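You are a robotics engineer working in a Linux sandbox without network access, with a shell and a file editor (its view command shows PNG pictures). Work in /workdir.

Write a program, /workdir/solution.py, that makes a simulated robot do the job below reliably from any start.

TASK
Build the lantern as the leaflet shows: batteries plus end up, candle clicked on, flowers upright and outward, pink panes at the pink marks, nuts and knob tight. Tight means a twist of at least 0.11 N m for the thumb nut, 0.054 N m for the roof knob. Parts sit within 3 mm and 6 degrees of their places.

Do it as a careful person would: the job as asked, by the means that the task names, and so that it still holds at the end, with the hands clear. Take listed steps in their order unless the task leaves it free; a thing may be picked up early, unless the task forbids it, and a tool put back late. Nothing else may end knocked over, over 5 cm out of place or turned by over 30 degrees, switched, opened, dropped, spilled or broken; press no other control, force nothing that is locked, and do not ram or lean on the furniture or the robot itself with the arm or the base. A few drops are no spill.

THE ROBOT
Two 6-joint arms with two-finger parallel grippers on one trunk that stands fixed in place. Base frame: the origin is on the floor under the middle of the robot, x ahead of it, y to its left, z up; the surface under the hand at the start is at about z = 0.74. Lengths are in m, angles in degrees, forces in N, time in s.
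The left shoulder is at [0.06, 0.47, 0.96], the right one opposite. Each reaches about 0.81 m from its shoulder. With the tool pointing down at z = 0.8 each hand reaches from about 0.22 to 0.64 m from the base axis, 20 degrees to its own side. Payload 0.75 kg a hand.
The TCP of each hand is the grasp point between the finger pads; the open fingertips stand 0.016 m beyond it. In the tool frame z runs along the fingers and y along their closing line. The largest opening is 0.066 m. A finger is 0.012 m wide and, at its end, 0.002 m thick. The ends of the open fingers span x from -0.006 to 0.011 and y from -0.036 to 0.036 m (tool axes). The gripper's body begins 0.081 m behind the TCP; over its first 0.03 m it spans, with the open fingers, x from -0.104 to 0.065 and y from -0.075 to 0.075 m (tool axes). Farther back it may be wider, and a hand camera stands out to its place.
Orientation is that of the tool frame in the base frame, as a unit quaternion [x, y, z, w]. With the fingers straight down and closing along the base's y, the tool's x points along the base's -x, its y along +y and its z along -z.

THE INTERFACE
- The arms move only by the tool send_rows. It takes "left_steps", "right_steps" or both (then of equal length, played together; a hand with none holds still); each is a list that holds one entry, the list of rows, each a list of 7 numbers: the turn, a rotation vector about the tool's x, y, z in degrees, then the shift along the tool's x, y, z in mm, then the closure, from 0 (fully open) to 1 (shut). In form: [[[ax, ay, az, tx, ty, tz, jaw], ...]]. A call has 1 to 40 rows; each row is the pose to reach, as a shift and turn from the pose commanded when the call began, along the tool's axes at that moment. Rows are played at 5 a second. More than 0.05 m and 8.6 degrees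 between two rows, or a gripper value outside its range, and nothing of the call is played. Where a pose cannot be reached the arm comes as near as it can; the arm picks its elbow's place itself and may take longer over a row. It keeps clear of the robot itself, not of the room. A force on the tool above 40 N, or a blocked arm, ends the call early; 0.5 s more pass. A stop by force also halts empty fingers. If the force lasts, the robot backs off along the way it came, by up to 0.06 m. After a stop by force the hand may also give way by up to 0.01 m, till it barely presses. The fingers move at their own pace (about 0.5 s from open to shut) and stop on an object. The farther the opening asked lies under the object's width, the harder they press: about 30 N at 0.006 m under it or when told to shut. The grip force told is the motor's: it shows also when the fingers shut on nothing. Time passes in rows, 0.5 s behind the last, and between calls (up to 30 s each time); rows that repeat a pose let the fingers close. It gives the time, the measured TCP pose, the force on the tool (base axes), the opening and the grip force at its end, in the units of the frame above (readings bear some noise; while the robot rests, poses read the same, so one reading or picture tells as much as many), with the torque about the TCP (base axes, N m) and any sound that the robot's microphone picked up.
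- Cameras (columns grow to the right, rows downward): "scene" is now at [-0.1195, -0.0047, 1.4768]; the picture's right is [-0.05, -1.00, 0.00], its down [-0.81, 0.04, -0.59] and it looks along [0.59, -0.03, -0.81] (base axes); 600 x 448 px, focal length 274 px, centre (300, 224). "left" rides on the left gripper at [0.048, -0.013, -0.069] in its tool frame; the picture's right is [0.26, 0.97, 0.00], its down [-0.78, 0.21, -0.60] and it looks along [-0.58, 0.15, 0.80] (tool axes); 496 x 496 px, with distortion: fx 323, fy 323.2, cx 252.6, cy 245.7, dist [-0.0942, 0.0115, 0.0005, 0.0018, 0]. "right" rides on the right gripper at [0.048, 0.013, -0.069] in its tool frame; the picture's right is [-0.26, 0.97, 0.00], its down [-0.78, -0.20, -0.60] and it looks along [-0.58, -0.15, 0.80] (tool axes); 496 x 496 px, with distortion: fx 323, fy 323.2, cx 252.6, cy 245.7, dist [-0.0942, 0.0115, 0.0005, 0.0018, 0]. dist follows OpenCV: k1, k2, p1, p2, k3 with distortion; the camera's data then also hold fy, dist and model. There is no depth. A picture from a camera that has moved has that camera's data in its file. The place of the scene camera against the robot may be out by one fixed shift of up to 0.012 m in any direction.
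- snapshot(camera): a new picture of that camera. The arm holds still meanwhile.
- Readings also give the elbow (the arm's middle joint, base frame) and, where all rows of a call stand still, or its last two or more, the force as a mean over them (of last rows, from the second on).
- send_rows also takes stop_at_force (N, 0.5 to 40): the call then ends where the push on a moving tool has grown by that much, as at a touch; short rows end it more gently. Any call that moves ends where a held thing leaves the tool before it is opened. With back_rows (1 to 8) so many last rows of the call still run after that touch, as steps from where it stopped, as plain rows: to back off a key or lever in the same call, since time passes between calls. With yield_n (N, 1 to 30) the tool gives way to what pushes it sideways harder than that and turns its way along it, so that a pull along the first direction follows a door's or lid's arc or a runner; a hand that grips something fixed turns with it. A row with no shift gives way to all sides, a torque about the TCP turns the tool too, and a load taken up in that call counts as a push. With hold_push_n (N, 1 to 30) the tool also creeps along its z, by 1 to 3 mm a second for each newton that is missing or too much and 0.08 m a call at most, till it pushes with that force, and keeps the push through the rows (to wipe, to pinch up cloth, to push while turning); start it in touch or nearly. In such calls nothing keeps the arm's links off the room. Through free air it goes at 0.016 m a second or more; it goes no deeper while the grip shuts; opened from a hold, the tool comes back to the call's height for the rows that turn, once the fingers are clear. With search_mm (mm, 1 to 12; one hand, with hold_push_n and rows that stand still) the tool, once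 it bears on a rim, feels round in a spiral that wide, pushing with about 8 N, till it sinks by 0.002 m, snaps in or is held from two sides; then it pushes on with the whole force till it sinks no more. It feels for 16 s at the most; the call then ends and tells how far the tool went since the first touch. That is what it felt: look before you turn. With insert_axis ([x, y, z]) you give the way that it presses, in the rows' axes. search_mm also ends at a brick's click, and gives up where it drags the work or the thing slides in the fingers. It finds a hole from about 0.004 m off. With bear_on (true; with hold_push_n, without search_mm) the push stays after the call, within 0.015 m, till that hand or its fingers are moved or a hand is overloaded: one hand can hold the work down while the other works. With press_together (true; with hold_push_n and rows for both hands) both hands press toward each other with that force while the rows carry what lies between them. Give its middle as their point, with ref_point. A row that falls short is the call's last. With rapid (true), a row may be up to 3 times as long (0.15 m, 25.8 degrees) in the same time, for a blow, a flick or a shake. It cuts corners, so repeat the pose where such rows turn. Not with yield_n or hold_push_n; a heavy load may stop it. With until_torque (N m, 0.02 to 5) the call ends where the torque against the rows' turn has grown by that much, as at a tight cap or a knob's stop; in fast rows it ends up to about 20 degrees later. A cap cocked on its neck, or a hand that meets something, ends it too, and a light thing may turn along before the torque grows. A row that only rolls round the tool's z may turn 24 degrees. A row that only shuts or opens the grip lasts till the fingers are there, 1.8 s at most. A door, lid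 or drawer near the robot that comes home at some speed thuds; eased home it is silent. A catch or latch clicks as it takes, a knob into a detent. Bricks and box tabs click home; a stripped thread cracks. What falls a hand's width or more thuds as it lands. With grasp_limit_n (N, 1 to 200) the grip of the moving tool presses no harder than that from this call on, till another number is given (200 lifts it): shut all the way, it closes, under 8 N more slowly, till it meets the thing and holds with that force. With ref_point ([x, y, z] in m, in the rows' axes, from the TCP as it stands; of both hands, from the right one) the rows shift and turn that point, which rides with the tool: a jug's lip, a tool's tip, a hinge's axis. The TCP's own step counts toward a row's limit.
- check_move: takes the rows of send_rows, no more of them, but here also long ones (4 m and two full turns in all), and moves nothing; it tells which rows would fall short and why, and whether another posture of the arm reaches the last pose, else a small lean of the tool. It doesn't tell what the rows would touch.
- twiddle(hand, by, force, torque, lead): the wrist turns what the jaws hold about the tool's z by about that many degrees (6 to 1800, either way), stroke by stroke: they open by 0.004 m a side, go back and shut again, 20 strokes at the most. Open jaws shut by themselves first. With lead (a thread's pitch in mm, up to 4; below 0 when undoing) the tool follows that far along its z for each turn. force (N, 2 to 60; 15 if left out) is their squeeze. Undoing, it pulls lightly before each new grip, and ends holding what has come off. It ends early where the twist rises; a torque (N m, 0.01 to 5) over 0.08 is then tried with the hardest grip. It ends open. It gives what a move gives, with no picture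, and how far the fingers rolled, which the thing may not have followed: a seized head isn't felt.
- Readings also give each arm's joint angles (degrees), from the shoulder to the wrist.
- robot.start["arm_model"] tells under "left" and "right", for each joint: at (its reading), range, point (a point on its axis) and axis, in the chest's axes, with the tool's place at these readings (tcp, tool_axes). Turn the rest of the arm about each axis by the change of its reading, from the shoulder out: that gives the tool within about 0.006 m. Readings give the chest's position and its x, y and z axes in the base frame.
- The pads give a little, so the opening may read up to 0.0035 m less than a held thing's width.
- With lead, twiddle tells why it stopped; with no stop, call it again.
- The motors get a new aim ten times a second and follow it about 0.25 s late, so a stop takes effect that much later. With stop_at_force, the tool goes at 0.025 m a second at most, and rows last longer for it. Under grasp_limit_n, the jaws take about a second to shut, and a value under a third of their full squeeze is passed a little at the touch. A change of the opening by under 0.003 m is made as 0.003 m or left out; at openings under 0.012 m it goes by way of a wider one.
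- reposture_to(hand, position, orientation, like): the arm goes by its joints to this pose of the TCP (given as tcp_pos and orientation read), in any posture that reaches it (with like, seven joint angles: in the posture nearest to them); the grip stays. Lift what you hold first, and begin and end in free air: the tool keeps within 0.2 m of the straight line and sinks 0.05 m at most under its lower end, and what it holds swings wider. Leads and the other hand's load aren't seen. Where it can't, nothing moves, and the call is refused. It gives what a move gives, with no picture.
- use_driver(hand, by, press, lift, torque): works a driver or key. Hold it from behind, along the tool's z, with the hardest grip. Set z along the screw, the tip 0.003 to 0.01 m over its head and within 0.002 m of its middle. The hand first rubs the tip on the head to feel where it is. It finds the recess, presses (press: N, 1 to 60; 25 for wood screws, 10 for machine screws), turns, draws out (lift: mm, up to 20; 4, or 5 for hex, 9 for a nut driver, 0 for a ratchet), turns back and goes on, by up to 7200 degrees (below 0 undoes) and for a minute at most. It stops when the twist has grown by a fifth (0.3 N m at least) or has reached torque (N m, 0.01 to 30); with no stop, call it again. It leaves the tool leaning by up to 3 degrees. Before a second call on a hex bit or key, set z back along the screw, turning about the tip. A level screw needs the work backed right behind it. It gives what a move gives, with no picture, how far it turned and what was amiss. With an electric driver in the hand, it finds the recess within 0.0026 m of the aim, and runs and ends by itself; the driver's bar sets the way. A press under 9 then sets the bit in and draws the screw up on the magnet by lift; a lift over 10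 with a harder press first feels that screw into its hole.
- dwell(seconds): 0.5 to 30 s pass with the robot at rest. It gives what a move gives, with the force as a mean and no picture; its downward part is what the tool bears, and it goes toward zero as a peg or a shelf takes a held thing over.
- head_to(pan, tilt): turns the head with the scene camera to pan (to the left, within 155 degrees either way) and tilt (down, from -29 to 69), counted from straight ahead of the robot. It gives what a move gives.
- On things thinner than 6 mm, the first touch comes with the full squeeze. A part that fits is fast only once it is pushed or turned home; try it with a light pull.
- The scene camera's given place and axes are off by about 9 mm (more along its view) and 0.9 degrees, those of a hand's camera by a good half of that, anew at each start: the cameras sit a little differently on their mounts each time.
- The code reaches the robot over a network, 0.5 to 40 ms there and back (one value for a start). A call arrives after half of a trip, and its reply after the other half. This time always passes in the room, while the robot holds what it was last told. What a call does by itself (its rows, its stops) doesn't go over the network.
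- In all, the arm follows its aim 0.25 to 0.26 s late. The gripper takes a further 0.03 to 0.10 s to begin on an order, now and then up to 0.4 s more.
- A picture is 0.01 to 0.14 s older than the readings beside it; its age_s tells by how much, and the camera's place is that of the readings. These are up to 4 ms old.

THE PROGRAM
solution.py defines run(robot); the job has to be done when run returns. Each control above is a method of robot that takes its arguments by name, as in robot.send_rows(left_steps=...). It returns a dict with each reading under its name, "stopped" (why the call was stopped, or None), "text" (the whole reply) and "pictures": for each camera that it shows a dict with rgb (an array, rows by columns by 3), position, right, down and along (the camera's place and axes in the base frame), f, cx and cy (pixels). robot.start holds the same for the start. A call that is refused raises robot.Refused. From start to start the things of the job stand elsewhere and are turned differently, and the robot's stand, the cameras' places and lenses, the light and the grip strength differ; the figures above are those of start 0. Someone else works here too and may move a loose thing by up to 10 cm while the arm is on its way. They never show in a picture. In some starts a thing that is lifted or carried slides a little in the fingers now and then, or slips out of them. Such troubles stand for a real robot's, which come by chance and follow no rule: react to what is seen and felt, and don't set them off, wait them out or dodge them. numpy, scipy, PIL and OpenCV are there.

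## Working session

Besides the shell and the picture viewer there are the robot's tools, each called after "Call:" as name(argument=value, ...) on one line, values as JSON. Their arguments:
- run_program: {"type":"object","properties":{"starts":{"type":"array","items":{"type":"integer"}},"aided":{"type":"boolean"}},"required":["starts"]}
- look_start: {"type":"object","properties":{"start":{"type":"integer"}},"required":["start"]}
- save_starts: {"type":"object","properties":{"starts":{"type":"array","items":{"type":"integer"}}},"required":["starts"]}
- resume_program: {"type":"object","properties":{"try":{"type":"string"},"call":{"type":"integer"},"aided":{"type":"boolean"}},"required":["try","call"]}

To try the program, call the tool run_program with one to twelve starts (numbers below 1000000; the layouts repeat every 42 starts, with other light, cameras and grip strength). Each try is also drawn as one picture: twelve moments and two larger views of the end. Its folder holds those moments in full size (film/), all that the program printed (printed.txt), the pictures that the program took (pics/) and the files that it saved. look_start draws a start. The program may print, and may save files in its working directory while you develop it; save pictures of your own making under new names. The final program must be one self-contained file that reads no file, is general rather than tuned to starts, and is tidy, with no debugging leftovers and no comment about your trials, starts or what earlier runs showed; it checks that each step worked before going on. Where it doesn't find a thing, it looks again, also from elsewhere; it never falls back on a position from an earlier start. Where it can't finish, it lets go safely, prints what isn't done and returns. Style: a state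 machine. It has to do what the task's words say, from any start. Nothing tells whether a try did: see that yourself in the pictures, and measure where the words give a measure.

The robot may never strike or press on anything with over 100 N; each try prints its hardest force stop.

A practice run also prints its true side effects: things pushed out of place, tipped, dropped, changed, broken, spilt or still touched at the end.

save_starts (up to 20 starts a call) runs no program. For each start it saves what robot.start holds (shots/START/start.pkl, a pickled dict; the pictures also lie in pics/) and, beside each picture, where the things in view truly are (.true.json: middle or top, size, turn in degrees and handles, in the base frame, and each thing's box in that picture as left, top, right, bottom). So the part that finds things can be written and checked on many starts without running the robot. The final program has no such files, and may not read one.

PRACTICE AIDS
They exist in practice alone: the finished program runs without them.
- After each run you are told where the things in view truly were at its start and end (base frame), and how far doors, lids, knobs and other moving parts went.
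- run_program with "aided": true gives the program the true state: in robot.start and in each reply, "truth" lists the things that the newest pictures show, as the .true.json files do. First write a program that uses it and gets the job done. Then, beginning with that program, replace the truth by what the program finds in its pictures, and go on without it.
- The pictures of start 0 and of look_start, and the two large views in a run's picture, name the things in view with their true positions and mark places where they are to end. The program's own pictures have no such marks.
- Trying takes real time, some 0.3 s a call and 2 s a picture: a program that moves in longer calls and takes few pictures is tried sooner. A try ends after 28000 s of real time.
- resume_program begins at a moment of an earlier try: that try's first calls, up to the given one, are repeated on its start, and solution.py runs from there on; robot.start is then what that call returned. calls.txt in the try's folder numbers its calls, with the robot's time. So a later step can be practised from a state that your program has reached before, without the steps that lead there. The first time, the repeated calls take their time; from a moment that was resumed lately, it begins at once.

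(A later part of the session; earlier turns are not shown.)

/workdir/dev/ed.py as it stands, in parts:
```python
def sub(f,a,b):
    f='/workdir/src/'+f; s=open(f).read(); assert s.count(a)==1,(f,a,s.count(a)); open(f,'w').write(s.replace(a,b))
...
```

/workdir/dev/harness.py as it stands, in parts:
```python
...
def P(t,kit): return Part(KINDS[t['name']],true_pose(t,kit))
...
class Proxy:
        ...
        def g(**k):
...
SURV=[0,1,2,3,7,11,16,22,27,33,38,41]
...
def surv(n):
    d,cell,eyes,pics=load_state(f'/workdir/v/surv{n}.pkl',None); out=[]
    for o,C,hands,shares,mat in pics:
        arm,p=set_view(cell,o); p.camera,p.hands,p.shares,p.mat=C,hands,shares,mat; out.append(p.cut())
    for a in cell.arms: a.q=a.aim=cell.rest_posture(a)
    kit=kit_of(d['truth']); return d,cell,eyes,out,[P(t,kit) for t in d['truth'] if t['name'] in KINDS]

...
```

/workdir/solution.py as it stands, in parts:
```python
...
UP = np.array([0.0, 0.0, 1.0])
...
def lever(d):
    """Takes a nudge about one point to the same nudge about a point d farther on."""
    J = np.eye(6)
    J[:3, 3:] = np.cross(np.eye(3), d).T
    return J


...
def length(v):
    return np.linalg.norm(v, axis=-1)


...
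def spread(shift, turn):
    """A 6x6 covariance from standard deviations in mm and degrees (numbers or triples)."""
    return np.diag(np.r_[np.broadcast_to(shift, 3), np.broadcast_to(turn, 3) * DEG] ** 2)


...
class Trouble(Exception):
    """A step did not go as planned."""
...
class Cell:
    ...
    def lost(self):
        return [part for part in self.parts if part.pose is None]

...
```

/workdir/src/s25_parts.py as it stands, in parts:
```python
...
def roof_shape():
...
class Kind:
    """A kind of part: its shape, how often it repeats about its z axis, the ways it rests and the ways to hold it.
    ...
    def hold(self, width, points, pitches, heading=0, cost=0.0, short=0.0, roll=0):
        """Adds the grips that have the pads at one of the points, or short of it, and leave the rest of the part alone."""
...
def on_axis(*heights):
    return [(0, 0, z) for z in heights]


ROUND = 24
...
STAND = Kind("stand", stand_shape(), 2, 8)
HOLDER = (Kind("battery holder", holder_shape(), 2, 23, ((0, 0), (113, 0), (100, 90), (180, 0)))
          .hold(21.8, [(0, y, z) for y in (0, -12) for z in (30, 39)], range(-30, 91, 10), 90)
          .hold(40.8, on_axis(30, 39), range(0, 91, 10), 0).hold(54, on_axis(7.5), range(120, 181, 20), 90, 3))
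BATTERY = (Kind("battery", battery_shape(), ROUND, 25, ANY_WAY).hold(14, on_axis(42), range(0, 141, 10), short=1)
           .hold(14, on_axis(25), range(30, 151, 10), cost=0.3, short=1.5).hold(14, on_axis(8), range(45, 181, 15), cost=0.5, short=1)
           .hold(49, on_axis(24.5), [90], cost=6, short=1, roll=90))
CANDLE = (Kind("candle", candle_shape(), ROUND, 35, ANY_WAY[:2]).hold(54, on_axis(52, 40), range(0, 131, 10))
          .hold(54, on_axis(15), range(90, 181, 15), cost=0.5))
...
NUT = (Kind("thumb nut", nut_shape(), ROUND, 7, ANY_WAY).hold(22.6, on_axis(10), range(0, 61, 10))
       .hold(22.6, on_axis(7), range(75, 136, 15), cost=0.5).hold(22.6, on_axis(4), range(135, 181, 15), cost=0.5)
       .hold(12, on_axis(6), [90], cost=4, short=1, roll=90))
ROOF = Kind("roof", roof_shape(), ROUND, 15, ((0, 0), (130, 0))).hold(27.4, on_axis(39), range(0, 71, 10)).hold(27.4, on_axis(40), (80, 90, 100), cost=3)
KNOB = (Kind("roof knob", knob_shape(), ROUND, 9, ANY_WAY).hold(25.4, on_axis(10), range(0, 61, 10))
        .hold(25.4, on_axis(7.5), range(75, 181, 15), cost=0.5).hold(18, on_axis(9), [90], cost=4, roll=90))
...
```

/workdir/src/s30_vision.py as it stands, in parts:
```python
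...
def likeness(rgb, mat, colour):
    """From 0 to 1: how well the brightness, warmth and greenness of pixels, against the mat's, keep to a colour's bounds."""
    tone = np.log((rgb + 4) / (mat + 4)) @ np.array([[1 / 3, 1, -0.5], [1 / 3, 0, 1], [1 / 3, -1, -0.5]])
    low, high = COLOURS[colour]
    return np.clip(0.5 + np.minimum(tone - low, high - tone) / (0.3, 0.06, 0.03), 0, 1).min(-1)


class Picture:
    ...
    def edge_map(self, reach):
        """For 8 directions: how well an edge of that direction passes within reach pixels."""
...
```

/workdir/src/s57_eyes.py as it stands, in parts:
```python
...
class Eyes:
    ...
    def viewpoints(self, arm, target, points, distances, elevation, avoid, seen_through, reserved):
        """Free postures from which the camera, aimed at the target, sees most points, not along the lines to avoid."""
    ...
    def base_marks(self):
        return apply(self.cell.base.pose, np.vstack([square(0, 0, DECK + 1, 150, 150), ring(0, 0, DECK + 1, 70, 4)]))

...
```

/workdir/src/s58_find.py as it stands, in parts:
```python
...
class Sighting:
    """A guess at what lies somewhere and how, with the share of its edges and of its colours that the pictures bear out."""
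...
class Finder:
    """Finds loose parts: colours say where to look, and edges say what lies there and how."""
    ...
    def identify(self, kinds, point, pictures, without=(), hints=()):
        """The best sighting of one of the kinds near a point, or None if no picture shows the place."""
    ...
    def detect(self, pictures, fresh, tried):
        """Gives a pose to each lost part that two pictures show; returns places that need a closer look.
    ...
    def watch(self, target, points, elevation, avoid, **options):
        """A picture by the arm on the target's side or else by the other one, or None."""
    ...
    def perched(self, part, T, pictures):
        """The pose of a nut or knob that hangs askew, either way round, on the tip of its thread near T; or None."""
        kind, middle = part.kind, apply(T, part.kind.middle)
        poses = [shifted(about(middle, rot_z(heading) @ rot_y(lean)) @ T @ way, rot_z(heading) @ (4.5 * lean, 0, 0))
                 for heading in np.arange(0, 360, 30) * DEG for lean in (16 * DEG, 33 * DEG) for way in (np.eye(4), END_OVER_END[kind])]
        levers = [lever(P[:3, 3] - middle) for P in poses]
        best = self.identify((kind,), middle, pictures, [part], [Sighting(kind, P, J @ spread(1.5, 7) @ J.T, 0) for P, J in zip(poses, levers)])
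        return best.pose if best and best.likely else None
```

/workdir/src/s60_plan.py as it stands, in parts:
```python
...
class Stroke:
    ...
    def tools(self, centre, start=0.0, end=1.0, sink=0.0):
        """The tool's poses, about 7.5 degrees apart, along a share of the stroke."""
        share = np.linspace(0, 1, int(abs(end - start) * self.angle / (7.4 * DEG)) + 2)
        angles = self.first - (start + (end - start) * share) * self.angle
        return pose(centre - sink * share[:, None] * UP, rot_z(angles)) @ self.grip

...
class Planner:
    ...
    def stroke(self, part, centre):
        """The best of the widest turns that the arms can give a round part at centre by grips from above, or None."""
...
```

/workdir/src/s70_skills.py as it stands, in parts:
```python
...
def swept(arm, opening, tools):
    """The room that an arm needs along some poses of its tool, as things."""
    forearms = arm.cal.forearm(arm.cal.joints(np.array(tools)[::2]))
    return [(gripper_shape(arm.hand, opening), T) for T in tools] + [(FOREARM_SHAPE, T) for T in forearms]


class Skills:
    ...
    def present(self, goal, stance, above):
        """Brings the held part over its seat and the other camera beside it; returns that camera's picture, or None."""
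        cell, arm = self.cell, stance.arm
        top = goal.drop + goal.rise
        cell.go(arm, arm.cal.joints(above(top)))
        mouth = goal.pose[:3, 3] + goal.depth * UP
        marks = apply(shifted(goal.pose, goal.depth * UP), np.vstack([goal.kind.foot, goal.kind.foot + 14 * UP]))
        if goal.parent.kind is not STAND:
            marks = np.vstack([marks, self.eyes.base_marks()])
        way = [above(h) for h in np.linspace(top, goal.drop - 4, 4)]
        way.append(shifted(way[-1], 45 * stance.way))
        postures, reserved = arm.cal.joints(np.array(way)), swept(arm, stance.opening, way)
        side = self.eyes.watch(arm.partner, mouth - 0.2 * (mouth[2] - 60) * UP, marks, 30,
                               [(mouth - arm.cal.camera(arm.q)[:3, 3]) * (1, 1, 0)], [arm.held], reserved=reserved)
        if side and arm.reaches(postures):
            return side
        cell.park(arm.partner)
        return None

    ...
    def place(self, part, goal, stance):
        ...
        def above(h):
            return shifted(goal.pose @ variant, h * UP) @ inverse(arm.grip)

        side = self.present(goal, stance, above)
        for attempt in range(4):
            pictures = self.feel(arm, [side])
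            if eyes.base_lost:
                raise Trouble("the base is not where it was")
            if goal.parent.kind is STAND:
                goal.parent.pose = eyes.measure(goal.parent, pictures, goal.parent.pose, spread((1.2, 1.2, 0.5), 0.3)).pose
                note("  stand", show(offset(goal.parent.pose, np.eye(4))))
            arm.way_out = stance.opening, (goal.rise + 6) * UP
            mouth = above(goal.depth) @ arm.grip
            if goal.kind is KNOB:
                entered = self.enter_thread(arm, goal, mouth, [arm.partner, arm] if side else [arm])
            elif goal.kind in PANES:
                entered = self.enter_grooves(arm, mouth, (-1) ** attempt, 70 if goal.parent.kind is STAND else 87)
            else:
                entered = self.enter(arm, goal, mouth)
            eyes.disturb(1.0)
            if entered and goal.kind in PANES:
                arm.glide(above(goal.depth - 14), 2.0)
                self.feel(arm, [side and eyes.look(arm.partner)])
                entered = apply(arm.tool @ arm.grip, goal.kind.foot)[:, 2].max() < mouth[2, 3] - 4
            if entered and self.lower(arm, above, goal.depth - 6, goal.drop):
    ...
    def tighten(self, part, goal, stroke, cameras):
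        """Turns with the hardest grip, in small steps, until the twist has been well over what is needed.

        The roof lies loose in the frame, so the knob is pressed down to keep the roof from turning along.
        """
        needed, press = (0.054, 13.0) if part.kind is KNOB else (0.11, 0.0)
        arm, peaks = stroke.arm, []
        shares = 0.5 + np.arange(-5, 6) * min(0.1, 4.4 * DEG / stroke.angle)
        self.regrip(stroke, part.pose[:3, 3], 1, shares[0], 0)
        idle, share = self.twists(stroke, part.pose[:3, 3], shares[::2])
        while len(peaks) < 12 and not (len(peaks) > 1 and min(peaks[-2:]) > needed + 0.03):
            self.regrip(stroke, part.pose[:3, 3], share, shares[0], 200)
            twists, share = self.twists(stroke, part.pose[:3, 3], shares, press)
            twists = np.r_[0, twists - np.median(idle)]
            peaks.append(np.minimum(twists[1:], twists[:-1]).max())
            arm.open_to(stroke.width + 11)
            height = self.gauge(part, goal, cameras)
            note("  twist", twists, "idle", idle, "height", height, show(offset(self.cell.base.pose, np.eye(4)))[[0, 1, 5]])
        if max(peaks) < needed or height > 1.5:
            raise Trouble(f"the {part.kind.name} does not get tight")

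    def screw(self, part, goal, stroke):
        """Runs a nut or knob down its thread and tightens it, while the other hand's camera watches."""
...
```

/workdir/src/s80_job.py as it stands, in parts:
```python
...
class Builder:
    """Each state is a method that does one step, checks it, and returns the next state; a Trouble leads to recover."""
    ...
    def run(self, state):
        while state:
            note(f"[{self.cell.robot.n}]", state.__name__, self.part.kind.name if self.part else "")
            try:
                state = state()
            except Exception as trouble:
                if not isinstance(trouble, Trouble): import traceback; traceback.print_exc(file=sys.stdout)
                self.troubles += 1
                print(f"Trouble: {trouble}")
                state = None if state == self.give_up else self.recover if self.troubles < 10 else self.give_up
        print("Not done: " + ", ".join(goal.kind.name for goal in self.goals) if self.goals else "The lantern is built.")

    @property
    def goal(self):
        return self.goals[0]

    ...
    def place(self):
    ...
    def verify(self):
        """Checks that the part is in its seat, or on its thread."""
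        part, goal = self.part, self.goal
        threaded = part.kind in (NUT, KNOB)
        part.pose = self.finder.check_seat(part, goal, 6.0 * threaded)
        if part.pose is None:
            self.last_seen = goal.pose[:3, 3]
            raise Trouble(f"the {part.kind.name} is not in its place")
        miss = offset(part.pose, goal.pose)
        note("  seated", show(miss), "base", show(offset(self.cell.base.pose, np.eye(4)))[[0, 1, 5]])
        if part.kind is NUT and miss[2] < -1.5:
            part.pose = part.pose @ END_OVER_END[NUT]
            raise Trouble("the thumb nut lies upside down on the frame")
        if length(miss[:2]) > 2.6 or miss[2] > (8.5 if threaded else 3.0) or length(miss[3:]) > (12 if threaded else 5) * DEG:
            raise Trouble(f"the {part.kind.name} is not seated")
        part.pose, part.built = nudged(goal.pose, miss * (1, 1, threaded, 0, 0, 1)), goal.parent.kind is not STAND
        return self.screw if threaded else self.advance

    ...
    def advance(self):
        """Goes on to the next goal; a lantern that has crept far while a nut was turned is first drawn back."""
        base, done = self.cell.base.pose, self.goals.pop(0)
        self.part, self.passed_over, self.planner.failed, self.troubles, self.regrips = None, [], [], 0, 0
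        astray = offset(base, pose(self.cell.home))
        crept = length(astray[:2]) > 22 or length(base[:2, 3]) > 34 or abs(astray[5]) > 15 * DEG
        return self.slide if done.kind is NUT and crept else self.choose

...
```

```bash
cd /workdir; awk 'length>140 {print FILENAME":"FNR": "$0}' src/s*.py | grep -v "note(" ; ls runs/046_start196/pics | wc -l; ls runs/046_start196/pics | sed -n '1p;2p;20p;$p'; cat src/s60_plan.py
```

```text
src/s25_parts.py:166:     for k, outline in itertools.product(range(4), ([(36, -15), (36, 15), (66, 15), (66, -15)], [(36, 15), (15, 36), (15, 66), (66, 66), (66, 15)])):
src/s25_parts.py:269: ROOF = Kind("roof", roof_shape(), ROUND, 15, ((0, 0), (130, 0))).hold(27.4, on_axis(39), range(0, 71, 10)).hold(27.4, on_axis(40), (80, 90, 100), cost=3)
src/s30_vision.py:213:                 score += picture.edge_map(int(np.clip(round(0.6 * step), 1, 4)))[direction, at[..., 1], at[..., 0]].sum(1) / (127 * len(effect))
src/s57_eyes.py:176:         postures = self.viewpoints(arm, np.asarray(target, float), np.asarray(points, float), distances, elevation, avoid, seen_through, reserved)
src/s58_find.py:83:         votes = np.array([np.max([likeness(rgb, p.mat, colour) * (1, 0.6)[n] for n, colour in enumerate(kind.colours) if colour != "amber"], 0)
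src/s58_find.py:151:         known = [(part.shape, part.pose) for part in self.cell.parts if part.kind in kinds and part.pose is not None and part not in without]
src/s58_find.py:280:         best = self.identify((kind,), middle, pictures, [part], [Sighting(kind, P, J @ spread(1.5, 7) @ J.T, 0) for P, J in zip(poses, levers)])
src/s70_skills.py:425:         side = self.eyes.watch(arm.partner, centre - 30 * UP, marks, 15, seen_through=[part], reserved=swept(arm, 40, stroke.tools(centre)[::2]))
src/s80_job.py:73:                 picture = eyes.looks[arm.hand] < 3 and eyes.watch(arm, target, eyes.base_marks(), elevation, lines[-2:], distances=(280, 320))
728
000_left.json
000_left.png
030_right.png
989_left.png
from s58_find import *


# ---------------------------------------------------------------- choosing grips

NEVER = 1e3


class Stance:
    """How an arm holds a part at one place: the poses, and the way in and out for the open hand."""

    def __init__(self, arm, part_pose, tool, width, opening, way, cost):
        self.arm, self.part_pose, self.tool, self.width = arm, part_pose, tool, width
        self.opening, self.way, self.cost = opening, way, cost


class Stroke:
    """A grip on a round part and the angles about the upright between which the arm can swing it, clockwise."""

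    def __init__(self, arm, grip, width, first, angle, cost):
        self.arm, self.grip, self.width, self.first, self.angle, self.cost = arm, grip, width, first, angle, cost

    def tools(self, centre, start=0.0, end=1.0, sink=0.0):
        """The tool's poses, about 7.5 degrees apart, along a share of the stroke."""
        share = np.linspace(0, 1, int(abs(end - start) * self.angle / (7.4 * DEG)) + 2)
        angles = self.first - (start + (end - start) * share) * self.angle
        return pose(centre - sink * share[:, None] * UP, rot_z(angles)) @ self.grip

    def postures(self, *way):
        return self.arm.cal.joints(self.tools(*way))


def reach_cost(q):
    room = joint_room(q)
    return np.where(room > 0, 5 * np.exp(-np.maximum(room, 0) / (3 * DEG)) + np.exp(-np.maximum(room, 0) / (12 * DEG)), NEVER)


def gap_cost(gap, least):
    return np.where(gap > least, 3 * np.exp(-np.maximum(gap - least, 0) / 4), NEVER)


def doubt(stance, failed):
    """The extra cost of a stance that is much like those that have failed."""
    return sum(4 * np.exp(-length(offset(stance.tool, other.tool) * np.repeat([1 / 30, 1 / (15 * DEG)], 3)) ** 2) for other in failed)


class Planner:
    """Finds a chain of grips that brings a part to its place, by hand-overs or set-downs if need be."""

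    def __init__(self, cell):
        self.cell, self.failed = cell, []

    def stances(self, arm, part, places, tools, widths, rise, play, askew=False):
        """For each grip the best stance with the part at one of the places, or None.

        The hand must be able to rise by rise with the part, and to come and go opened by play; its tips may brush the ground.
        If the places are askew, the part lies as it was seen until the fingers turn it.
        """
        things = [(thing[0], shifted(thing[1], -2 * UP)) if thing is self.cell.ground else thing for thing in self.cell.things([part])]
        around, itself = things + [(part.shape, part.pose)] * askew, [(part.shape, np.eye(4))]
        best = [None] * len(tools)
        for width in np.unique(widths):
            g, v = combinations(np.flatnonzero(widths == width), range(len(places)))
            T = places[v] @ tools[g]
            heights = np.linspace(0, rise, int(rise / 30) + 2)
            cost = np.max([reach_cost(arm.cal.joints(shifted(T, h * UP))) for h in (0, rise)], 0)
            g, v, T, cost = (a[cost < NEVER] for a in (g, v, T, cost))
            opening = min(WIDEST, width + play)
            hand, gap = gripper_shape(arm.hand, opening), np.full(len(T), 14.0)
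            gap = np.minimum(gap, clearance(FOREARM_SHAPE, arm.cal.forearm(arm.cal.joints(T)), things, 22.0) - 8) if len(T) else gap
            for shape, h in [(hand, 0)] + [(gripper_shape(arm.hand, width), h) for h in heights]:
                k = np.flatnonzero(gap > 0)
                if len(k):
                    room = clearance(shape, shifted(T[k], h * UP), around if shape is hand else things, 14.0)
                    gap[k] = np.minimum(gap[k], room if shape is hand else room + 1 if h else 3 * room)
            g, v, T, cost, gap = (a[gap > 0] for a in (g, v, T, cost, gap))
            if not len(T):
                continue
            upward = unit(UP - T[:, 2, 1:2] * T[:, :3, 1])
            for way in (-T[:, :3, 2], unit(upward - T[:, :3, 2]), upward):
                free = gap
                for d in (12, 25, 45):
                    free = np.minimum(free, clearance(hand, shifted(T, d * way), around, 14.0) + 0.05 * d)
                free = np.where(clearance(hand, inverse(places[v]) @ shifted(T, 45 * way), itself, 8.0) < 2, -1, free)
                total = np.maximum(cost, reach_cost(arm.cal.joints(shifted(T, 45 * way)))) + gap_cost(free, 0.5) + 1.5 * askew
                for k in np.flatnonzero(total < NEVER):
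                    if best[g[k]] is None or total[k] < best[g[k]].cost - 0.05:
                        best[g[k]] = Stance(arm, places[v[k]], T[k], width, opening, way[k], total[k])
        return best

    def ranked(self, part, places, rise, play, askew=False):
        """(arm, number of the grip, stance) for all grips that serve at one of the places, best first."""
        kind, found = part.kind, []
        for arm in [arm for arm in self.cell.arms if arm.held in (None, part)]:
            for g, stance in enumerate(self.stances(arm, part, places, kind.tools, kind.widths, rise, play, askew)):
                if stance:
                    stance.cost += kind.costs[g] / 2 + doubt(stance, self.failed)
                    found.append((arm, g, stance))
        return sorted(found, key=lambda entry: entry[2].cost)

    def takes(self, part, lift=30.0):
        """The ranked grips on a part where it lies; failing easy ones, also those that turn or tip a light part into line."""
        kind, T = part.kind, part.pose
        found = self.ranked(part, kind.variants(T), lift, 14)
        if kind in (BATTERY, HOLDER, NUT, ROOF, KNOB) and not (found and found[0][2].cost < 4):
            if kind in (HOLDER, ROOF) or abs(T[2, 2]) < 0.5:
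                places = [kind.variants(about(part.middle, rot_z(a * DEG)) @ T) for a in (-24, -12, 12, 24)]
            else:
                pinch = (25 + 17 * T[2, 2] if kind is BATTERY else 10) * UP
                places = [kind.variants(T) @ about(pinch, rot_x(a * DEG)) for a in (-12, 12)]
            found += self.ranked(part, np.vstack(places), lift, 20, True)
        return sorted(found, key=lambda entry: entry[2].cost)

    def effort(self, part):
        """The cost of the easiest grip on a part where it lies."""
        return min([stance.cost for _, _, stance in self.takes(part)[:1]] + [30])

    def errands(self, part):
        """What has to be done first if posts or a pane bar the way to a part.

        Posts are stood aside. A pane stands only in its slot, so the other hand keeps it while the part itself is moved.
        """
        cell, everything = self.cell, self.cell.parts
        near = sorted((p for p in cell.loose(POST, *PANES) if p.pose is not None), key=lambda p: length(p.middle - part.middle))[:2]
        least, blockers, taker = self.effort(part), [], None
        for group in [[p] for p in near] + [near] * all(p.kind is POST for p in near):
            if least > 6 and group:
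                cell.parts = [p for p in everything if p not in group]
                takes, cell.parts = self.takes(part), everything
                if takes and takes[0][2].cost + 2.5 * len(group) < least:
                    least, blockers, taker = takes[0][2].cost + 2.5 * len(group), group, takes[0][0]
        if all(p.kind is POST for p in blockers):
            return [Errand(post) for post in blockers]
        pane = blockers[0]
        stand = Part(STAND, pose((*min(STANDS, key=lambda stand: length(pane.middle[:2] - stand)), 0)))
        return [Errand(pane, taker.partner), Errand(part), Goal(pane.kind, stand, np.eye(4), 16, hover=28, part=pane)]

    def meeting(self, part, giver, held, width, taker, g):
        """Where and how the taker can get grip g on a part that the giver holds by the tool pose held."""
        kind = part.kind
        wanted = kind.variants(np.eye(4)) @ kind.tools[g]
        opening = min(WIDEST, kind.widths[g] + 16)
        mine, theirs = gripper_shape(giver.hand, min(WIDEST, width + 12)), gripper_shape(taker.hand, opening)
        giving = [(gripper_shape(giver.hand, width), held), (mine, held), (mine, held @ pose((0, 0, -15)))]
        gap = np.min([clearance(gripper_shape(taker.hand, kind.widths[g]), wanted, giving, 12.0)]
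                     + [clearance(theirs, wanted @ pose((0, 0, -d)), giving[:1], 12.0) for d in (0, 10, 25)], 0)
        best = None, NEVER
        for k in np.argsort(-gap, kind="stable")[:6]:
            if gap[k] < 3:
                break
            heading, pitch, roll, x, y = combinations(np.arange(-100, 101, 20) * DEG, np.arange(10, 111, 20) * DEG,
                                                      np.arange(0, 360, 30) * DEG, (400, 470), (-120, 0, 120))
            toward = -1 if giver.hand == "left" else 1
            T = inverse(self.cell.kit) @ pose(np.c_[x, y, 1060 + 0 * x], aimed(toward * 70 * DEG + heading, pitch, roll))
            place = T @ inverse(held)
            q_giver, q_taker = giver.cal.joints(T), taker.cal.joints(place @ wanted[k])
            cost = (gap_cost(gap[k], 3) + reach_cost(q_giver) + reach_cost(q_taker) + 0.5 * (1 - place[:, 2, 2])
                    + reach_cost(taker.cal.joints(place @ wanted[k] @ pose((0, 0, -50))))
                    + reach_cost(giver.cal.joints(T @ pose((0, 0, -50)))))
            for n in np.argsort(cost)[:8]:
                if cost[n] < best[1] and self.cell.elbow_room(giver, q_giver[n], q_taker[n])[0] > 15:
                    things = self.cell.things([part])
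                    if min(clearance(shape, at, things)[0] for shape, at in
                           ((mine, T[n]), (theirs, place[n] @ wanted[k]), (part.shape, place[n]))) > 22:
                        tool = place[n] @ wanted[k]
                        best = (q_giver[n], Stance(taker, place[n], tool, kind.widths[g], opening, -tool[:3, 2], cost[n])), cost[n]
        return best

    def free_spots(self, part):
        """Poses in which the part can stand on the mat with the most room around it; tall parts and low ones are kept apart."""
        cell = self.cell
        x, y = combinations(np.arange(MAT[0] + 30, MAT[1] - 20, 15), np.arange(MAT[2] + 40, MAT[3] - 30, 15))
        spots = pose(np.c_[x, y, 0 * x])
        shunned = [cell.base] + cell.loose(HOLDER, BATTERY, CANDLE) if part.kind is POST else cell.loose(POST, *PANES)
        apart = np.min([np.hypot(x - p.middle[0], y - p.middle[1]) for p in shunned if p.pose is not None] + [0 * x + 220], 0)
        room = clearance(part.shape, spots, [thing for thing in cell.things([part]) if thing is not cell.ground], 45.0)
        merit = np.where(room > 8, 0.6 * room + 0.22 * apart - 0.04 * np.abs(y + cell.kit[1, 3]), -NEVER)
        chosen = []
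        while len(chosen) < 5 and merit.max() > -NEVER:
            chosen.append(spots[merit.argmax()])
            merit[length(spots[:, :3, 3] - chosen[-1][:3, 3]) < 60] = -NEVER
        return chosen

    def resting_places(self, part):
        """Poses in which a part can be left: a pane in a free stand, anything else on the mat, upright ones first."""
        panes = [p for p in self.cell.loose(*PANES) if p.pose is not None and p is not part]
        for stand in STANDS if part.kind in PANES else ():
            if all(length(pane.middle[:2] - stand) > 20 for pane in panes):
                yield pose((*stand, 0))
        for R, spot, yaw in itertools.product(part.kind.rests or [np.eye(3)], self.free_spots(part), np.arange(8) * np.pi / 4):
            T = spot @ pose(R=rot_z(yaw) @ R) @ pose(-part.kind.middle)
            yield shifted(T, -apply(T, part.shape.skin)[:, 2].min() * UP)

    def put_away(self, arm):
        """An easy stance that rests the held part."""
        part, best = arm.held, None
        for T in self.resting_places(part):
            stance = self.stances(arm, part, part.kind.variants(T), inverse(arm.grip)[None], np.array([arm.width]), 30, 10)[0]
            if stance and (not best or stance.cost < best.cost - 0.5):
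                best = stance
            if best and best.cost < 2:
                break
        if not best:
            raise Trouble(f"found no place to put the {part.kind.name} down")
        return best

    def stroke(self, part, centre):
        """The best of the widest turns that the arms can give a round part at centre by grips from above, or None."""
        kind, n, step, found = part.kind, 48, 7.5 * DEG, []
        things = self.cell.things([part])
        for arm, (tool, width) in itertools.product(self.cell.arms, zip(kind.tools, kind.widths)):
            pitch = angle_between(tool[:3, 2], -UP)
            T = pose(centre, rot_z(np.arange(n) * step)) @ tool
            q = arm.cal.joints(T)
            room = np.minimum(joint_room(q), joint_room(arm.cal.joints(shifted(T, 14 * UP))))
            k = np.flatnonzero(room > 3 * DEG)
            if pitch > 65 * DEG or not len(k):
                continue
            free = np.zeros(n, bool)
            free[k] = np.minimum(clearance(gripper_shape(arm.hand, width + 11), T[k], things, 5.0) + 8,
                                 clearance(FOREARM_SHAPE, arm.cal.forearm(q[k]), things, 12.0)) > 9
            joined = free & np.roll(free, -1) & (np.abs(q - np.roll(q, -1, 0)).max(1) < 20 * DEG)
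            runs = [next((m for m in range(20) if not joined[(first + m) % n]), 20) for first in range(n)]
            first = max(range(n), key=lambda i: (runs[i], room[np.arange(i, i + runs[i] + 1) % n].min()))
            if runs[first] > 3:
                found.append(Stroke(arm, tool, width, (first + runs[first]) * step, runs[first] * step, 20 / runs[first] + 0.5 * pitch))
        return min(found, key=lambda stroke: stroke.cost, default=None)

    def nearer_home(self):
        """A free place for the lantern, at most 22 mm from its first one, that is well within the reach of both arms."""
        cell = self.cell
        ideal = np.mean([arm.cal.shoulder[:3, 3] for arm in cell.arms], 0) + (380, 0, 0)
        places = np.vstack([ring(0, 0, 0, radius, 16) for radius in (0, 11, 22)])
        things = [thing for thing in cell.things([part for part in cell.parts if part.built]) if thing is not cell.ground]
        return places[np.argmin(length((places - ideal)[:, :2]) + 4 * gap_cost(clearance(BASE.shape, pose(places), things), 2))]

    def first_step(self, part, goal, lift):
        """The next move of the cheapest chain for a part: (name of the state, what it needs)."""
        kind = part.kind
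        ends = self.ranked(part, goal.places, goal.rise, goal.play)
        while goal.drops[1:] and not (ends and ends[0][2].cost < 3.5):
            goal.drops = goal.drops[1:]
            ends = self.ranked(part, goal.places, goal.rise, goal.play)
        holder = self.cell.holder(part)
        if holder:
            held = inverse(holder.grip)
            direct = self.stances(holder, part, goal.places, held[None], np.array([holder.width]), goal.rise, goal.play)[0]
            if direct:
                direct.cost += doubt(direct, self.failed)
            begins = [(holder, held, holder.width, 0.0, direct, None)]
        else:
            direct = {(arm, g): stance for arm, g, stance in ends}
            begins = [(arm, kind.tools[g], kind.widths[g], stance.cost, direct.get((arm, g)), stance)
                      for arm, g, stance in self.takes(part, lift)]
        best = min([(cost + end.cost, ("place", end), pick) for _, _, _, cost, end, pick in begins if end],
                   key=lambda chain: chain[0], default=(NEVER, None, None))
        for extra, step in ((4, self.by_hand_over), (5, self.by_set_down), (9, self.by_two_hand_overs)):
            if best[0] > extra + (4 if holder else 1) and begins and ends:
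                costs = [(arm, g, stance.cost) for arm, g, stance in ends]
                chains = [(cost + extra, *rest) for cost, *rest in step(part, begins, costs, best[0] - extra)]
                best = min([best] + chains, key=lambda chain: chain[0])
        if best[1] is None:
            if begins and ends and kind.rests and not goal.cleared:
                return "clear", None
            raise Trouble(f"found no way to bring the {kind.name} to its place")
        self.chain = best
        return best[1] if holder else ("pick", best[2])

    def errand_step(self, errand):
        """The next move for a part that is to go aside or to be kept."""
        part, holder = errand.part, self.cell.holder(errand.part)
        if errand.done or (holder and holder is errand.keeper):
            return "advance", None
        if holder and not errand.keeper:
            return "set_down", self.put_away(holder)
        if holder:
            ends = [(errand.keeper, g, cost) for g, cost in enumerate(part.kind.costs)]
            chains = self.by_hand_over(part, [(holder, inverse(holder.grip), holder.width, 0.0, None, None)], ends, NEVER)
            moves = [move for _, move, _ in sorted(chains, key=lambda chain: chain[0])]
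        else:
            moves = [("pick", stance) for _, _, stance in self.takes(part)]
        if not moves:
            raise Trouble(f"found no way to move the {part.kind.name} aside")
        return moves[0]

    def by_hand_over(self, part, begins, ends, bound):
        pairs = [(begin[3] + end[2], begin, end) for begin in begins for end in ends if begin[0] is not end[0]]
        pairs.sort(key=lambda pair: pair[0] - 0.02 * min(60, length(apply(pair[1][1], PAD) - apply(part.kind.tools[pair[2][1]], PAD)))
                   - angle_between(pair[1][1][:3, 2], part.kind.tools[pair[2][1]][:3, 2]) / 2)
        found = 0
        for cost, (giver, held, width, _, _, pick), (taker, g, _) in pairs[:300]:
            if cost < bound and found < 6:
                meeting, more = self.meeting(part, giver, held, width, taker, g)
                if meeting:
                    found += 1
                    yield cost + more, ("hand_over", meeting), pick

    def by_two_hand_overs(self, part, begins, ends, bound):
        kind = part.kind
        for giver, held, width, cost, _, pick in begins[:3]:
            taker = giver.partner
            for g in np.argsort(kind.tools[:, :3, 2] @ held[:3, 2] - 0.01 * length(kind.tools[:, :3, 3] - held[:3, 3]))[:40:4]:
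                meeting, more = self.meeting(part, giver, held, width, taker, g)
                if meeting:
                    onward = self.by_hand_over(part, [(taker, kind.tools[g], kind.widths[g], cost + more, None, None)], ends, bound)
                    for total, _, _ in itertools.islice(onward, 1):
                        yield total, ("hand_over", meeting), pick
                        return

    def by_set_down(self, part, begins, ends, bound):
        kind = part.kind
        if kind in (POST, BATTERY, FRAME, *PANES):
            return
        for spot in self.free_spots(part):
            places, onward, there = kind.variants(spot), NEVER, []
            for arm in self.cell.arms:
                grips = [(g, cost) for owner, g, cost in ends if owner is arm][:12]
                mine = [begin for begin in begins if begin[0] is arm][:12]
                if grips:
                    index = [g for g, _ in grips]
                    again = self.stances(arm, part, places, kind.tools[index], kind.widths[index], 30, 14)
                    onward = min([onward] + [stance.cost + cost for stance, (_, cost) in zip(again, grips) if stance])
                if mine:
                    there += zip(mine, self.stances(arm, part, places, *(np.array([begin[n] for begin in mine]) for n in (1, 2)), 30, 10))
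            for begin, stance in there:
                if stance and onward < bound:
                    yield begin[3] + stance.cost + onward, ("set_down", stance), begin[5]


class Goal:
    """Where any part of a kind, or a certain part, belongs against a parent.

    It meets the mouth of its seat depth above that pose. It is let go, with the fingers opened by play,
    at the lowest of the heights drops that the hand can come down to.
    """

    def __init__(self, kind, parent, relative, depth, drops=(0.0,), play=8.0, hover=12.0, part=None):
        self.kind, self.parent, self.relative, self.part = kind, parent, relative, part
        self.depth, self.drops, self.play, self.hover = depth, drops, play, hover
        self.tried, self.cleared, self.detours = False, False, 0

    @property
    def drop(self):
        return self.drops[0]

    @property
    def rise(self):
        return self.depth - self.drop + self.hover

    @property
    def pose(self):
        T = self.parent.pose @ self.relative
        return pose(T[:3, 3], turn_onto(T[:3, 2], UP) @ T[:3, :3])

    @property
    def places(self):
        return self.kind.variants(shifted(self.pose, self.drop * UP))


class Errand:
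    """A part that must make way: it is to be stood aside or, if an arm is named, to be kept in that hand."""

    def __init__(self, part, keeper=None):
        self.part, self.kind, self.keeper, self.done = part, part.kind, keeper, False
```

```bash
cd /workdir/dev; python - <<'E'
from ed import *
sub('s25_parts.py','''    for k, outline in itertools.product(range(4), ([(36, -15), (36, 15), (66, 15), (66, -15)], [(36, 15), (15, 36), (15, 66), (66, 66), (66, 15)])):
''','''    side, corner = [(36, -15), (36, 15), (66, 15), (66, -15)], [(36, 15), (15, 36), (15, 66), (66, 66), (66, 15)]
    for k, outline in itertools.product(range(4), (side, corner)):
''')
sub('s25_parts.py','''ROOF = Kind("roof", roof_shape(), ROUND, 15, ((0, 0), (130, 0))).hold(27.4, on_axis(39), range(0, 71, 10)).hold(27.4, on_axis(40), (80, 90, 100), cost=3)
''','''ROOF = (Kind("roof", roof_shape(), ROUND, 15, ((0, 0), (130, 0))).hold(27.4, on_axis(39), range(0, 71, 10))
        .hold(27.4, on_axis(40), (80, 90, 100), cost=3))
''')
sub('s30_vision.py','''                score += picture.edge_map(int(np.clip(round(0.6 * step), 1, 4)))[direction, at[..., 1], at[..., 0]].sum(1) / (127 * len(effect))
''','''                edges = picture.edge_map(int(np.clip(round(0.6 * step), 1, 4)))
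                score += edges[direction, at[..., 1], at[..., 0]].sum(1) / (127 * len(effect))
''')
sub('s57_eyes.py','''        postures = self.viewpoints(arm, np.asarray(target, float), np.asarray(points, float), distances, elevation, avoid, seen_through, reserved)
''','''        target, points = np.asarray(target, float), np.asarray(points, float)
        postures = self.viewpoints(arm, target, points, distances, elevation, avoid, seen_through, reserved)
''')
sub('s58_find.py','''        votes = np.array([np.max([likeness(rgb, p.mat, colour) * (1, 0.6)[n] for n, colour in enumerate(kind.colours) if colour != "amber"], 0)
''','''        colours = [(colour, (1, 0.6)[n]) for n, colour in enumerate(kind.colours) if colour != "amber"]
        votes = np.array([np.max([likeness(rgb, p.mat, colour) * weight for colour, weight in colours], 0)
''')
sub('s58_find.py','''        known = [(part.shape, part.pose) for part in self.cell.parts if part.kind in kinds and part.pose is not None and part not in without]
''','''        known = [(p.shape, p.pose) for p in self.cell.parts if p.kind in kinds and p.pose is not None and p not in without]
''')
sub('s58_find.py','''        levers = [lever(P[:3, 3] - middle) for P in poses]
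        best = self.identify((kind,), middle, pictures, [part], [Sighting(kind, P, J @ spread(1.5, 7) @ J.T, 0) for P, J in zip(poses, levers)])
''','''        hints = [Sighting(kind, P, J @ spread(1.5, 7) @ J.T, 0) for P in poses for J in [lever(P[:3, 3] - middle)]]
        best = self.identify((kind,), middle, pictures, [part], hints)
''')
sub('s70_skills.py','''        side = self.eyes.watch(arm.partner, centre - 30 * UP, marks, 15, seen_through=[part], reserved=swept(arm, 40, stroke.tools(centre)[::2]))
''','''        reserved = swept(arm, 40, stroke.tools(centre)[::2])
        side = self.eyes.watch(arm.partner, centre - 30 * UP, marks, 15, seen_through=[part], reserved=reserved)
''')
sub('s70_skills.py','''            raise Trouble(f"the {part.kind.name} does not get tight")
''','''            raise Trouble(f"the {part.kind.name} does not get tight")
        print(f"The {part.kind.name} has borne a twist of {max(peaks):.2f} N m.")
''')
sub('s80_job.py','''                picture = eyes.looks[arm.hand] < 3 and eyes.watch(arm, target, eyes.base_marks(), elevation, lines[-2:], distances=(280, 320))
''','''                if eyes.looks[arm.hand] >= 3:
                    break
                picture = eyes.watch(arm, target, eyes.base_marks(), elevation, lines[-2:], distances=(280, 320))
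''')
sub('s80_job.py','''        print("Not done: " + ", ".join(goal.kind.name for goal in self.goals) if self.goals else "The lantern is built.")
''','''        left = [goal.kind.name for goal in self.goals if goal.builds]
        print("Not done: " + ", ".join(left) if left else "The lantern is built.")
''')
sub('s80_job.py','''        base, done = self.cell.base.pose, self.goals.pop(0)
''','''        base, done = self.cell.base.pose, self.goals.pop(0)
        if done.builds:
            print(f"The {done.kind.name} is in its place.")
''')
sub('s80_job.py','''miss * (1, 1, threaded, 0, 0, 1)), goal.parent.kind is not STAND''','''miss * (1, 1, threaded, 0, 0, 1)), goal.builds''')
sub('s60_plan.py','''        self.tried, self.cleared, self.detours = False, False, 0

''','''        self.tried, self.cleared, self.detours = False, False, 0

    @property
    def builds(self):
        """Whether this is a step of the leaflet, and not a part's return to its stand."""
        return self.parent.kind is not STAND

''')
sub('s60_plan.py','''to be kept in that hand."""

''','''to be kept in that hand."""

    builds = False

''')
sub('s70_skills.py','''        if goal.parent.kind is not STAND:
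            marks''','''        if goal.builds:
            marks''')
sub('s70_skills.py','''            if goal.parent.kind is STAND:
                goal.parent.pose''','''            if not goal.builds:
                goal.parent.pose''')
sub('s70_skills.py','''70 if goal.parent.kind is STAND else 87''','''87 if goal.builds else 70''')
E
python build.py /workdir/solution.py
cat > t_k15.py <<'E'
from harness import *
import s58_find
s58_find.note=lambda *a:None
for n in SURV[:4]:
    d,cell,eyes,pics,truth=surv(n)
    f=Finder(cell,eyes)
    for p in cell.parts:
        if p.kind in (HOLDER,BATTERY,CANDLE,NUT,ROOF,KNOB): p.pose=None
    t=time.time(); un=f.detect(pics,pics,[])
    print(n,round(time.time()-t),len(un),[p.kind.name for p in cell.lost()],[round(min(length(p.middle-q.middle) for q in truth if q.kind is p.kind),1) for p in cell.parts[10:] if p.pose is not None])
E
python t_k15.py; cd /workdir; python -c "
import solution, pickle
st=pickle.load(open('shots/0/start.pkl','rb'))
class R: start=st
b=solution.Builder(R()); print([(g.kind.name,g.builds) for g in b.goals][:3])"; sed -n '/^def leaflet_steps/,$p' solution.py | sed -n 14,75p
```

```text
undefined set()
unused []
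unread attrs []
2866 lines; longest 140 ; over 140: 0
0 0 0 [] []
1 0 0 [] []
2 0 0 [] []
3 0 0 [] []
[('battery holder', True), ('battery', True), ('battery', True)]


class Builder:
    """Each state is a method that does one step, checks it, and returns the next state; a Trouble leads to recover."""

    def __init__(self, robot):
        self.cell = Cell(robot)
        self.eyes, self.planner = Eyes(self.cell), Planner(self.cell)
        self.finder, self.skills = Finder(self.cell, self.eyes), Skills(self.cell, self.eyes, self.planner)
        self.goals = leaflet_steps(self.cell)
        self.part = self.move = self.last_seen = None
        self.pictures, self.passed_over = [], []
        self.troubles = self.regrips = 0
        self.ready = self.trusted = False

    def run(self, state):
        while state:
            try:
                state = state()
            except Exception as trouble:
                self.troubles += 1
                print(f"Trouble: {trouble}")
                state = None if state == self.give_up else self.recover if self.troubles < 10 else self.give_up
        left = [goal.kind.name for goal in self.goals if goal.builds]
        print("Not done: " + ", ".join(left) if left else "The lantern is built.")

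    @property
    def goal(self):
        return self.goals[0]

    def locate_kit(self):
        """With the arms out of the way, the scene camera shows where the kit and the leaflet are."""
        cell = self.cell
        for arm in cell.arms:
            arm.repose(cell.rest_posture(arm))
        for pan, tilt in ((0, 48), (-12, 55), (12, 42), (0, 62)):
            cell.arms[0].call("head_to", pan=pan, tilt=tilt)
            picture = cell.snapshot("scene")
            kit, found = find_kit(picture)
            if found:
                cell.lay_out(kit, find_leaflet(picture))
                return self.calibrate
        print("The kit is not to be seen.")
        return self.give_up

    def calibrate(self):
        """Each hand's camera looks at the base from several sides, which tells where that arm truly is."""
        cell, eyes, target = self.cell, self.eyes, np.array([-30, 0, 30.0])
        cell.expect_anything(True)
        for arm in cell.arms:
            cell.park(arm.partner)
            lines = []
            for elevation in (70, 50, 40, 60, 75, 45, 65):
                if eyes.looks[arm.hand] >= 3:
                    break
                picture = eyes.watch(arm, target, eyes.base_marks(), elevation, lines[-2:], distances=(280, 320))
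                if picture:
                    lines.append(target - picture.camera[:3, 3])
                    self.pictures += [picture.cut()] if eyes.looks[arm.hand] else []
            if eyes.looks[arm.hand] < 3:
                raise Trouble(f"the {arm.hand} camera does not make out the base")
        self.ready = True
```

```bash
cd /workdir/dev; sed -i 's/^    for p in cell.parts:$/    cell.parts+=[Part(k,None) for k in (HOLDER,BATTERY,BATTERY,CANDLE,NUT,NUT,NUT,NUT,ROOF,KNOB)]\n    for p in cell.parts:/' t_k15.py; python t_k15.py
```

```text
Traceback (most recent call last):
  File "/workdir/dev/t_k15.py", line 10, in <module>
    t=time.time(); un=f.detect(pics,pics,[])
                      ~~~~~~~~^^^^^^^^^^^^^^
  File "/workdir/src/s58_find.py", line 179, in detect
    for score, point in (self.spots(group[0], pictures) if lost else ())]
                         ~~~~~~~~~~^^^^^^^^^^^^^^^^^^^^
  File "/workdir/src/s58_find.py", line 86, in spots
    k = np.flatnonzero((votes.max(0) > 0.35) & clear_of(points + (18, 0, 0), self.cell.leaflet))
                                                                             ^^^^^^^^^^^^^^^^^
AttributeError: 'Cell' object has no attribute 'leaflet'
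```

```bash
cd /workdir/dev; sed -i 's/^    f=Finder(cell,eyes)$/    f=Finder(cell,eyes); cell.leaflet=cell.fixed[3:]/' t_k15.py; python t_k15.py
```

```text
  ends 0.0 0.11
  ends 0.64 0.18
  ends 0.8 0.12
  ends 0.81 0.09
  ends 0.57 0.15Traceback (most recent call last):
  File "/workdir/dev/t_k15.py", line 11, in <module>
    print(n,round(time.time()-t),len(un),[p.kind.name for p in cell.lost()],[round(min(length(p.middle-q.middle) for q in truth if q.kind is p.kind),1) for p in cell.parts[10:] if p.pose is not None])
                                                                                   ~~~^^^^^^^^^^^^^^^^^^^^^^^^^^^^^^^^^^^^^^^^^^^^^^^^^^^^^^^^^^^^^^
ValueError: min() iterable argument is empty
```

```bash
cd /workdir/dev; sed -i 's/min(length(p.middle-q.middle) for q in truth if q.kind is p.kind)/float(min([length(p.middle-q.middle) for q in truth if q.kind is p.kind]+[99]))/' t_k15.py; python t_k15.py | grep -v ends
```

```text
0 12 1 ['battery'] [0.9, 0.4, 14.9, 1.2, 0.5, 0.7, 1.2, 0.7, 99.0]
1 10 0 [] [0.6, 0.6, 0.6, 0.4, 1.1, 73.7, 0.7, 0.5, 0.6, 99.0]
2 16 3 ['thumb nut'] [0.6, 1.2, 0.7, 0.8, 80.2, 1.0, 1.6, 0.7, 99.0]
3 9 0 [] [0.9, 0.7, 0.9, 0.9, 1.1, 71.0, 99.0, 1.2, 1.5, 99.0]
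```

```bash
cd /workdir; rm -rf dev/src_bak7; cp -r src dev/src_bak7; cp solution.py dev/final_049.py
```

```text
(no output)
```

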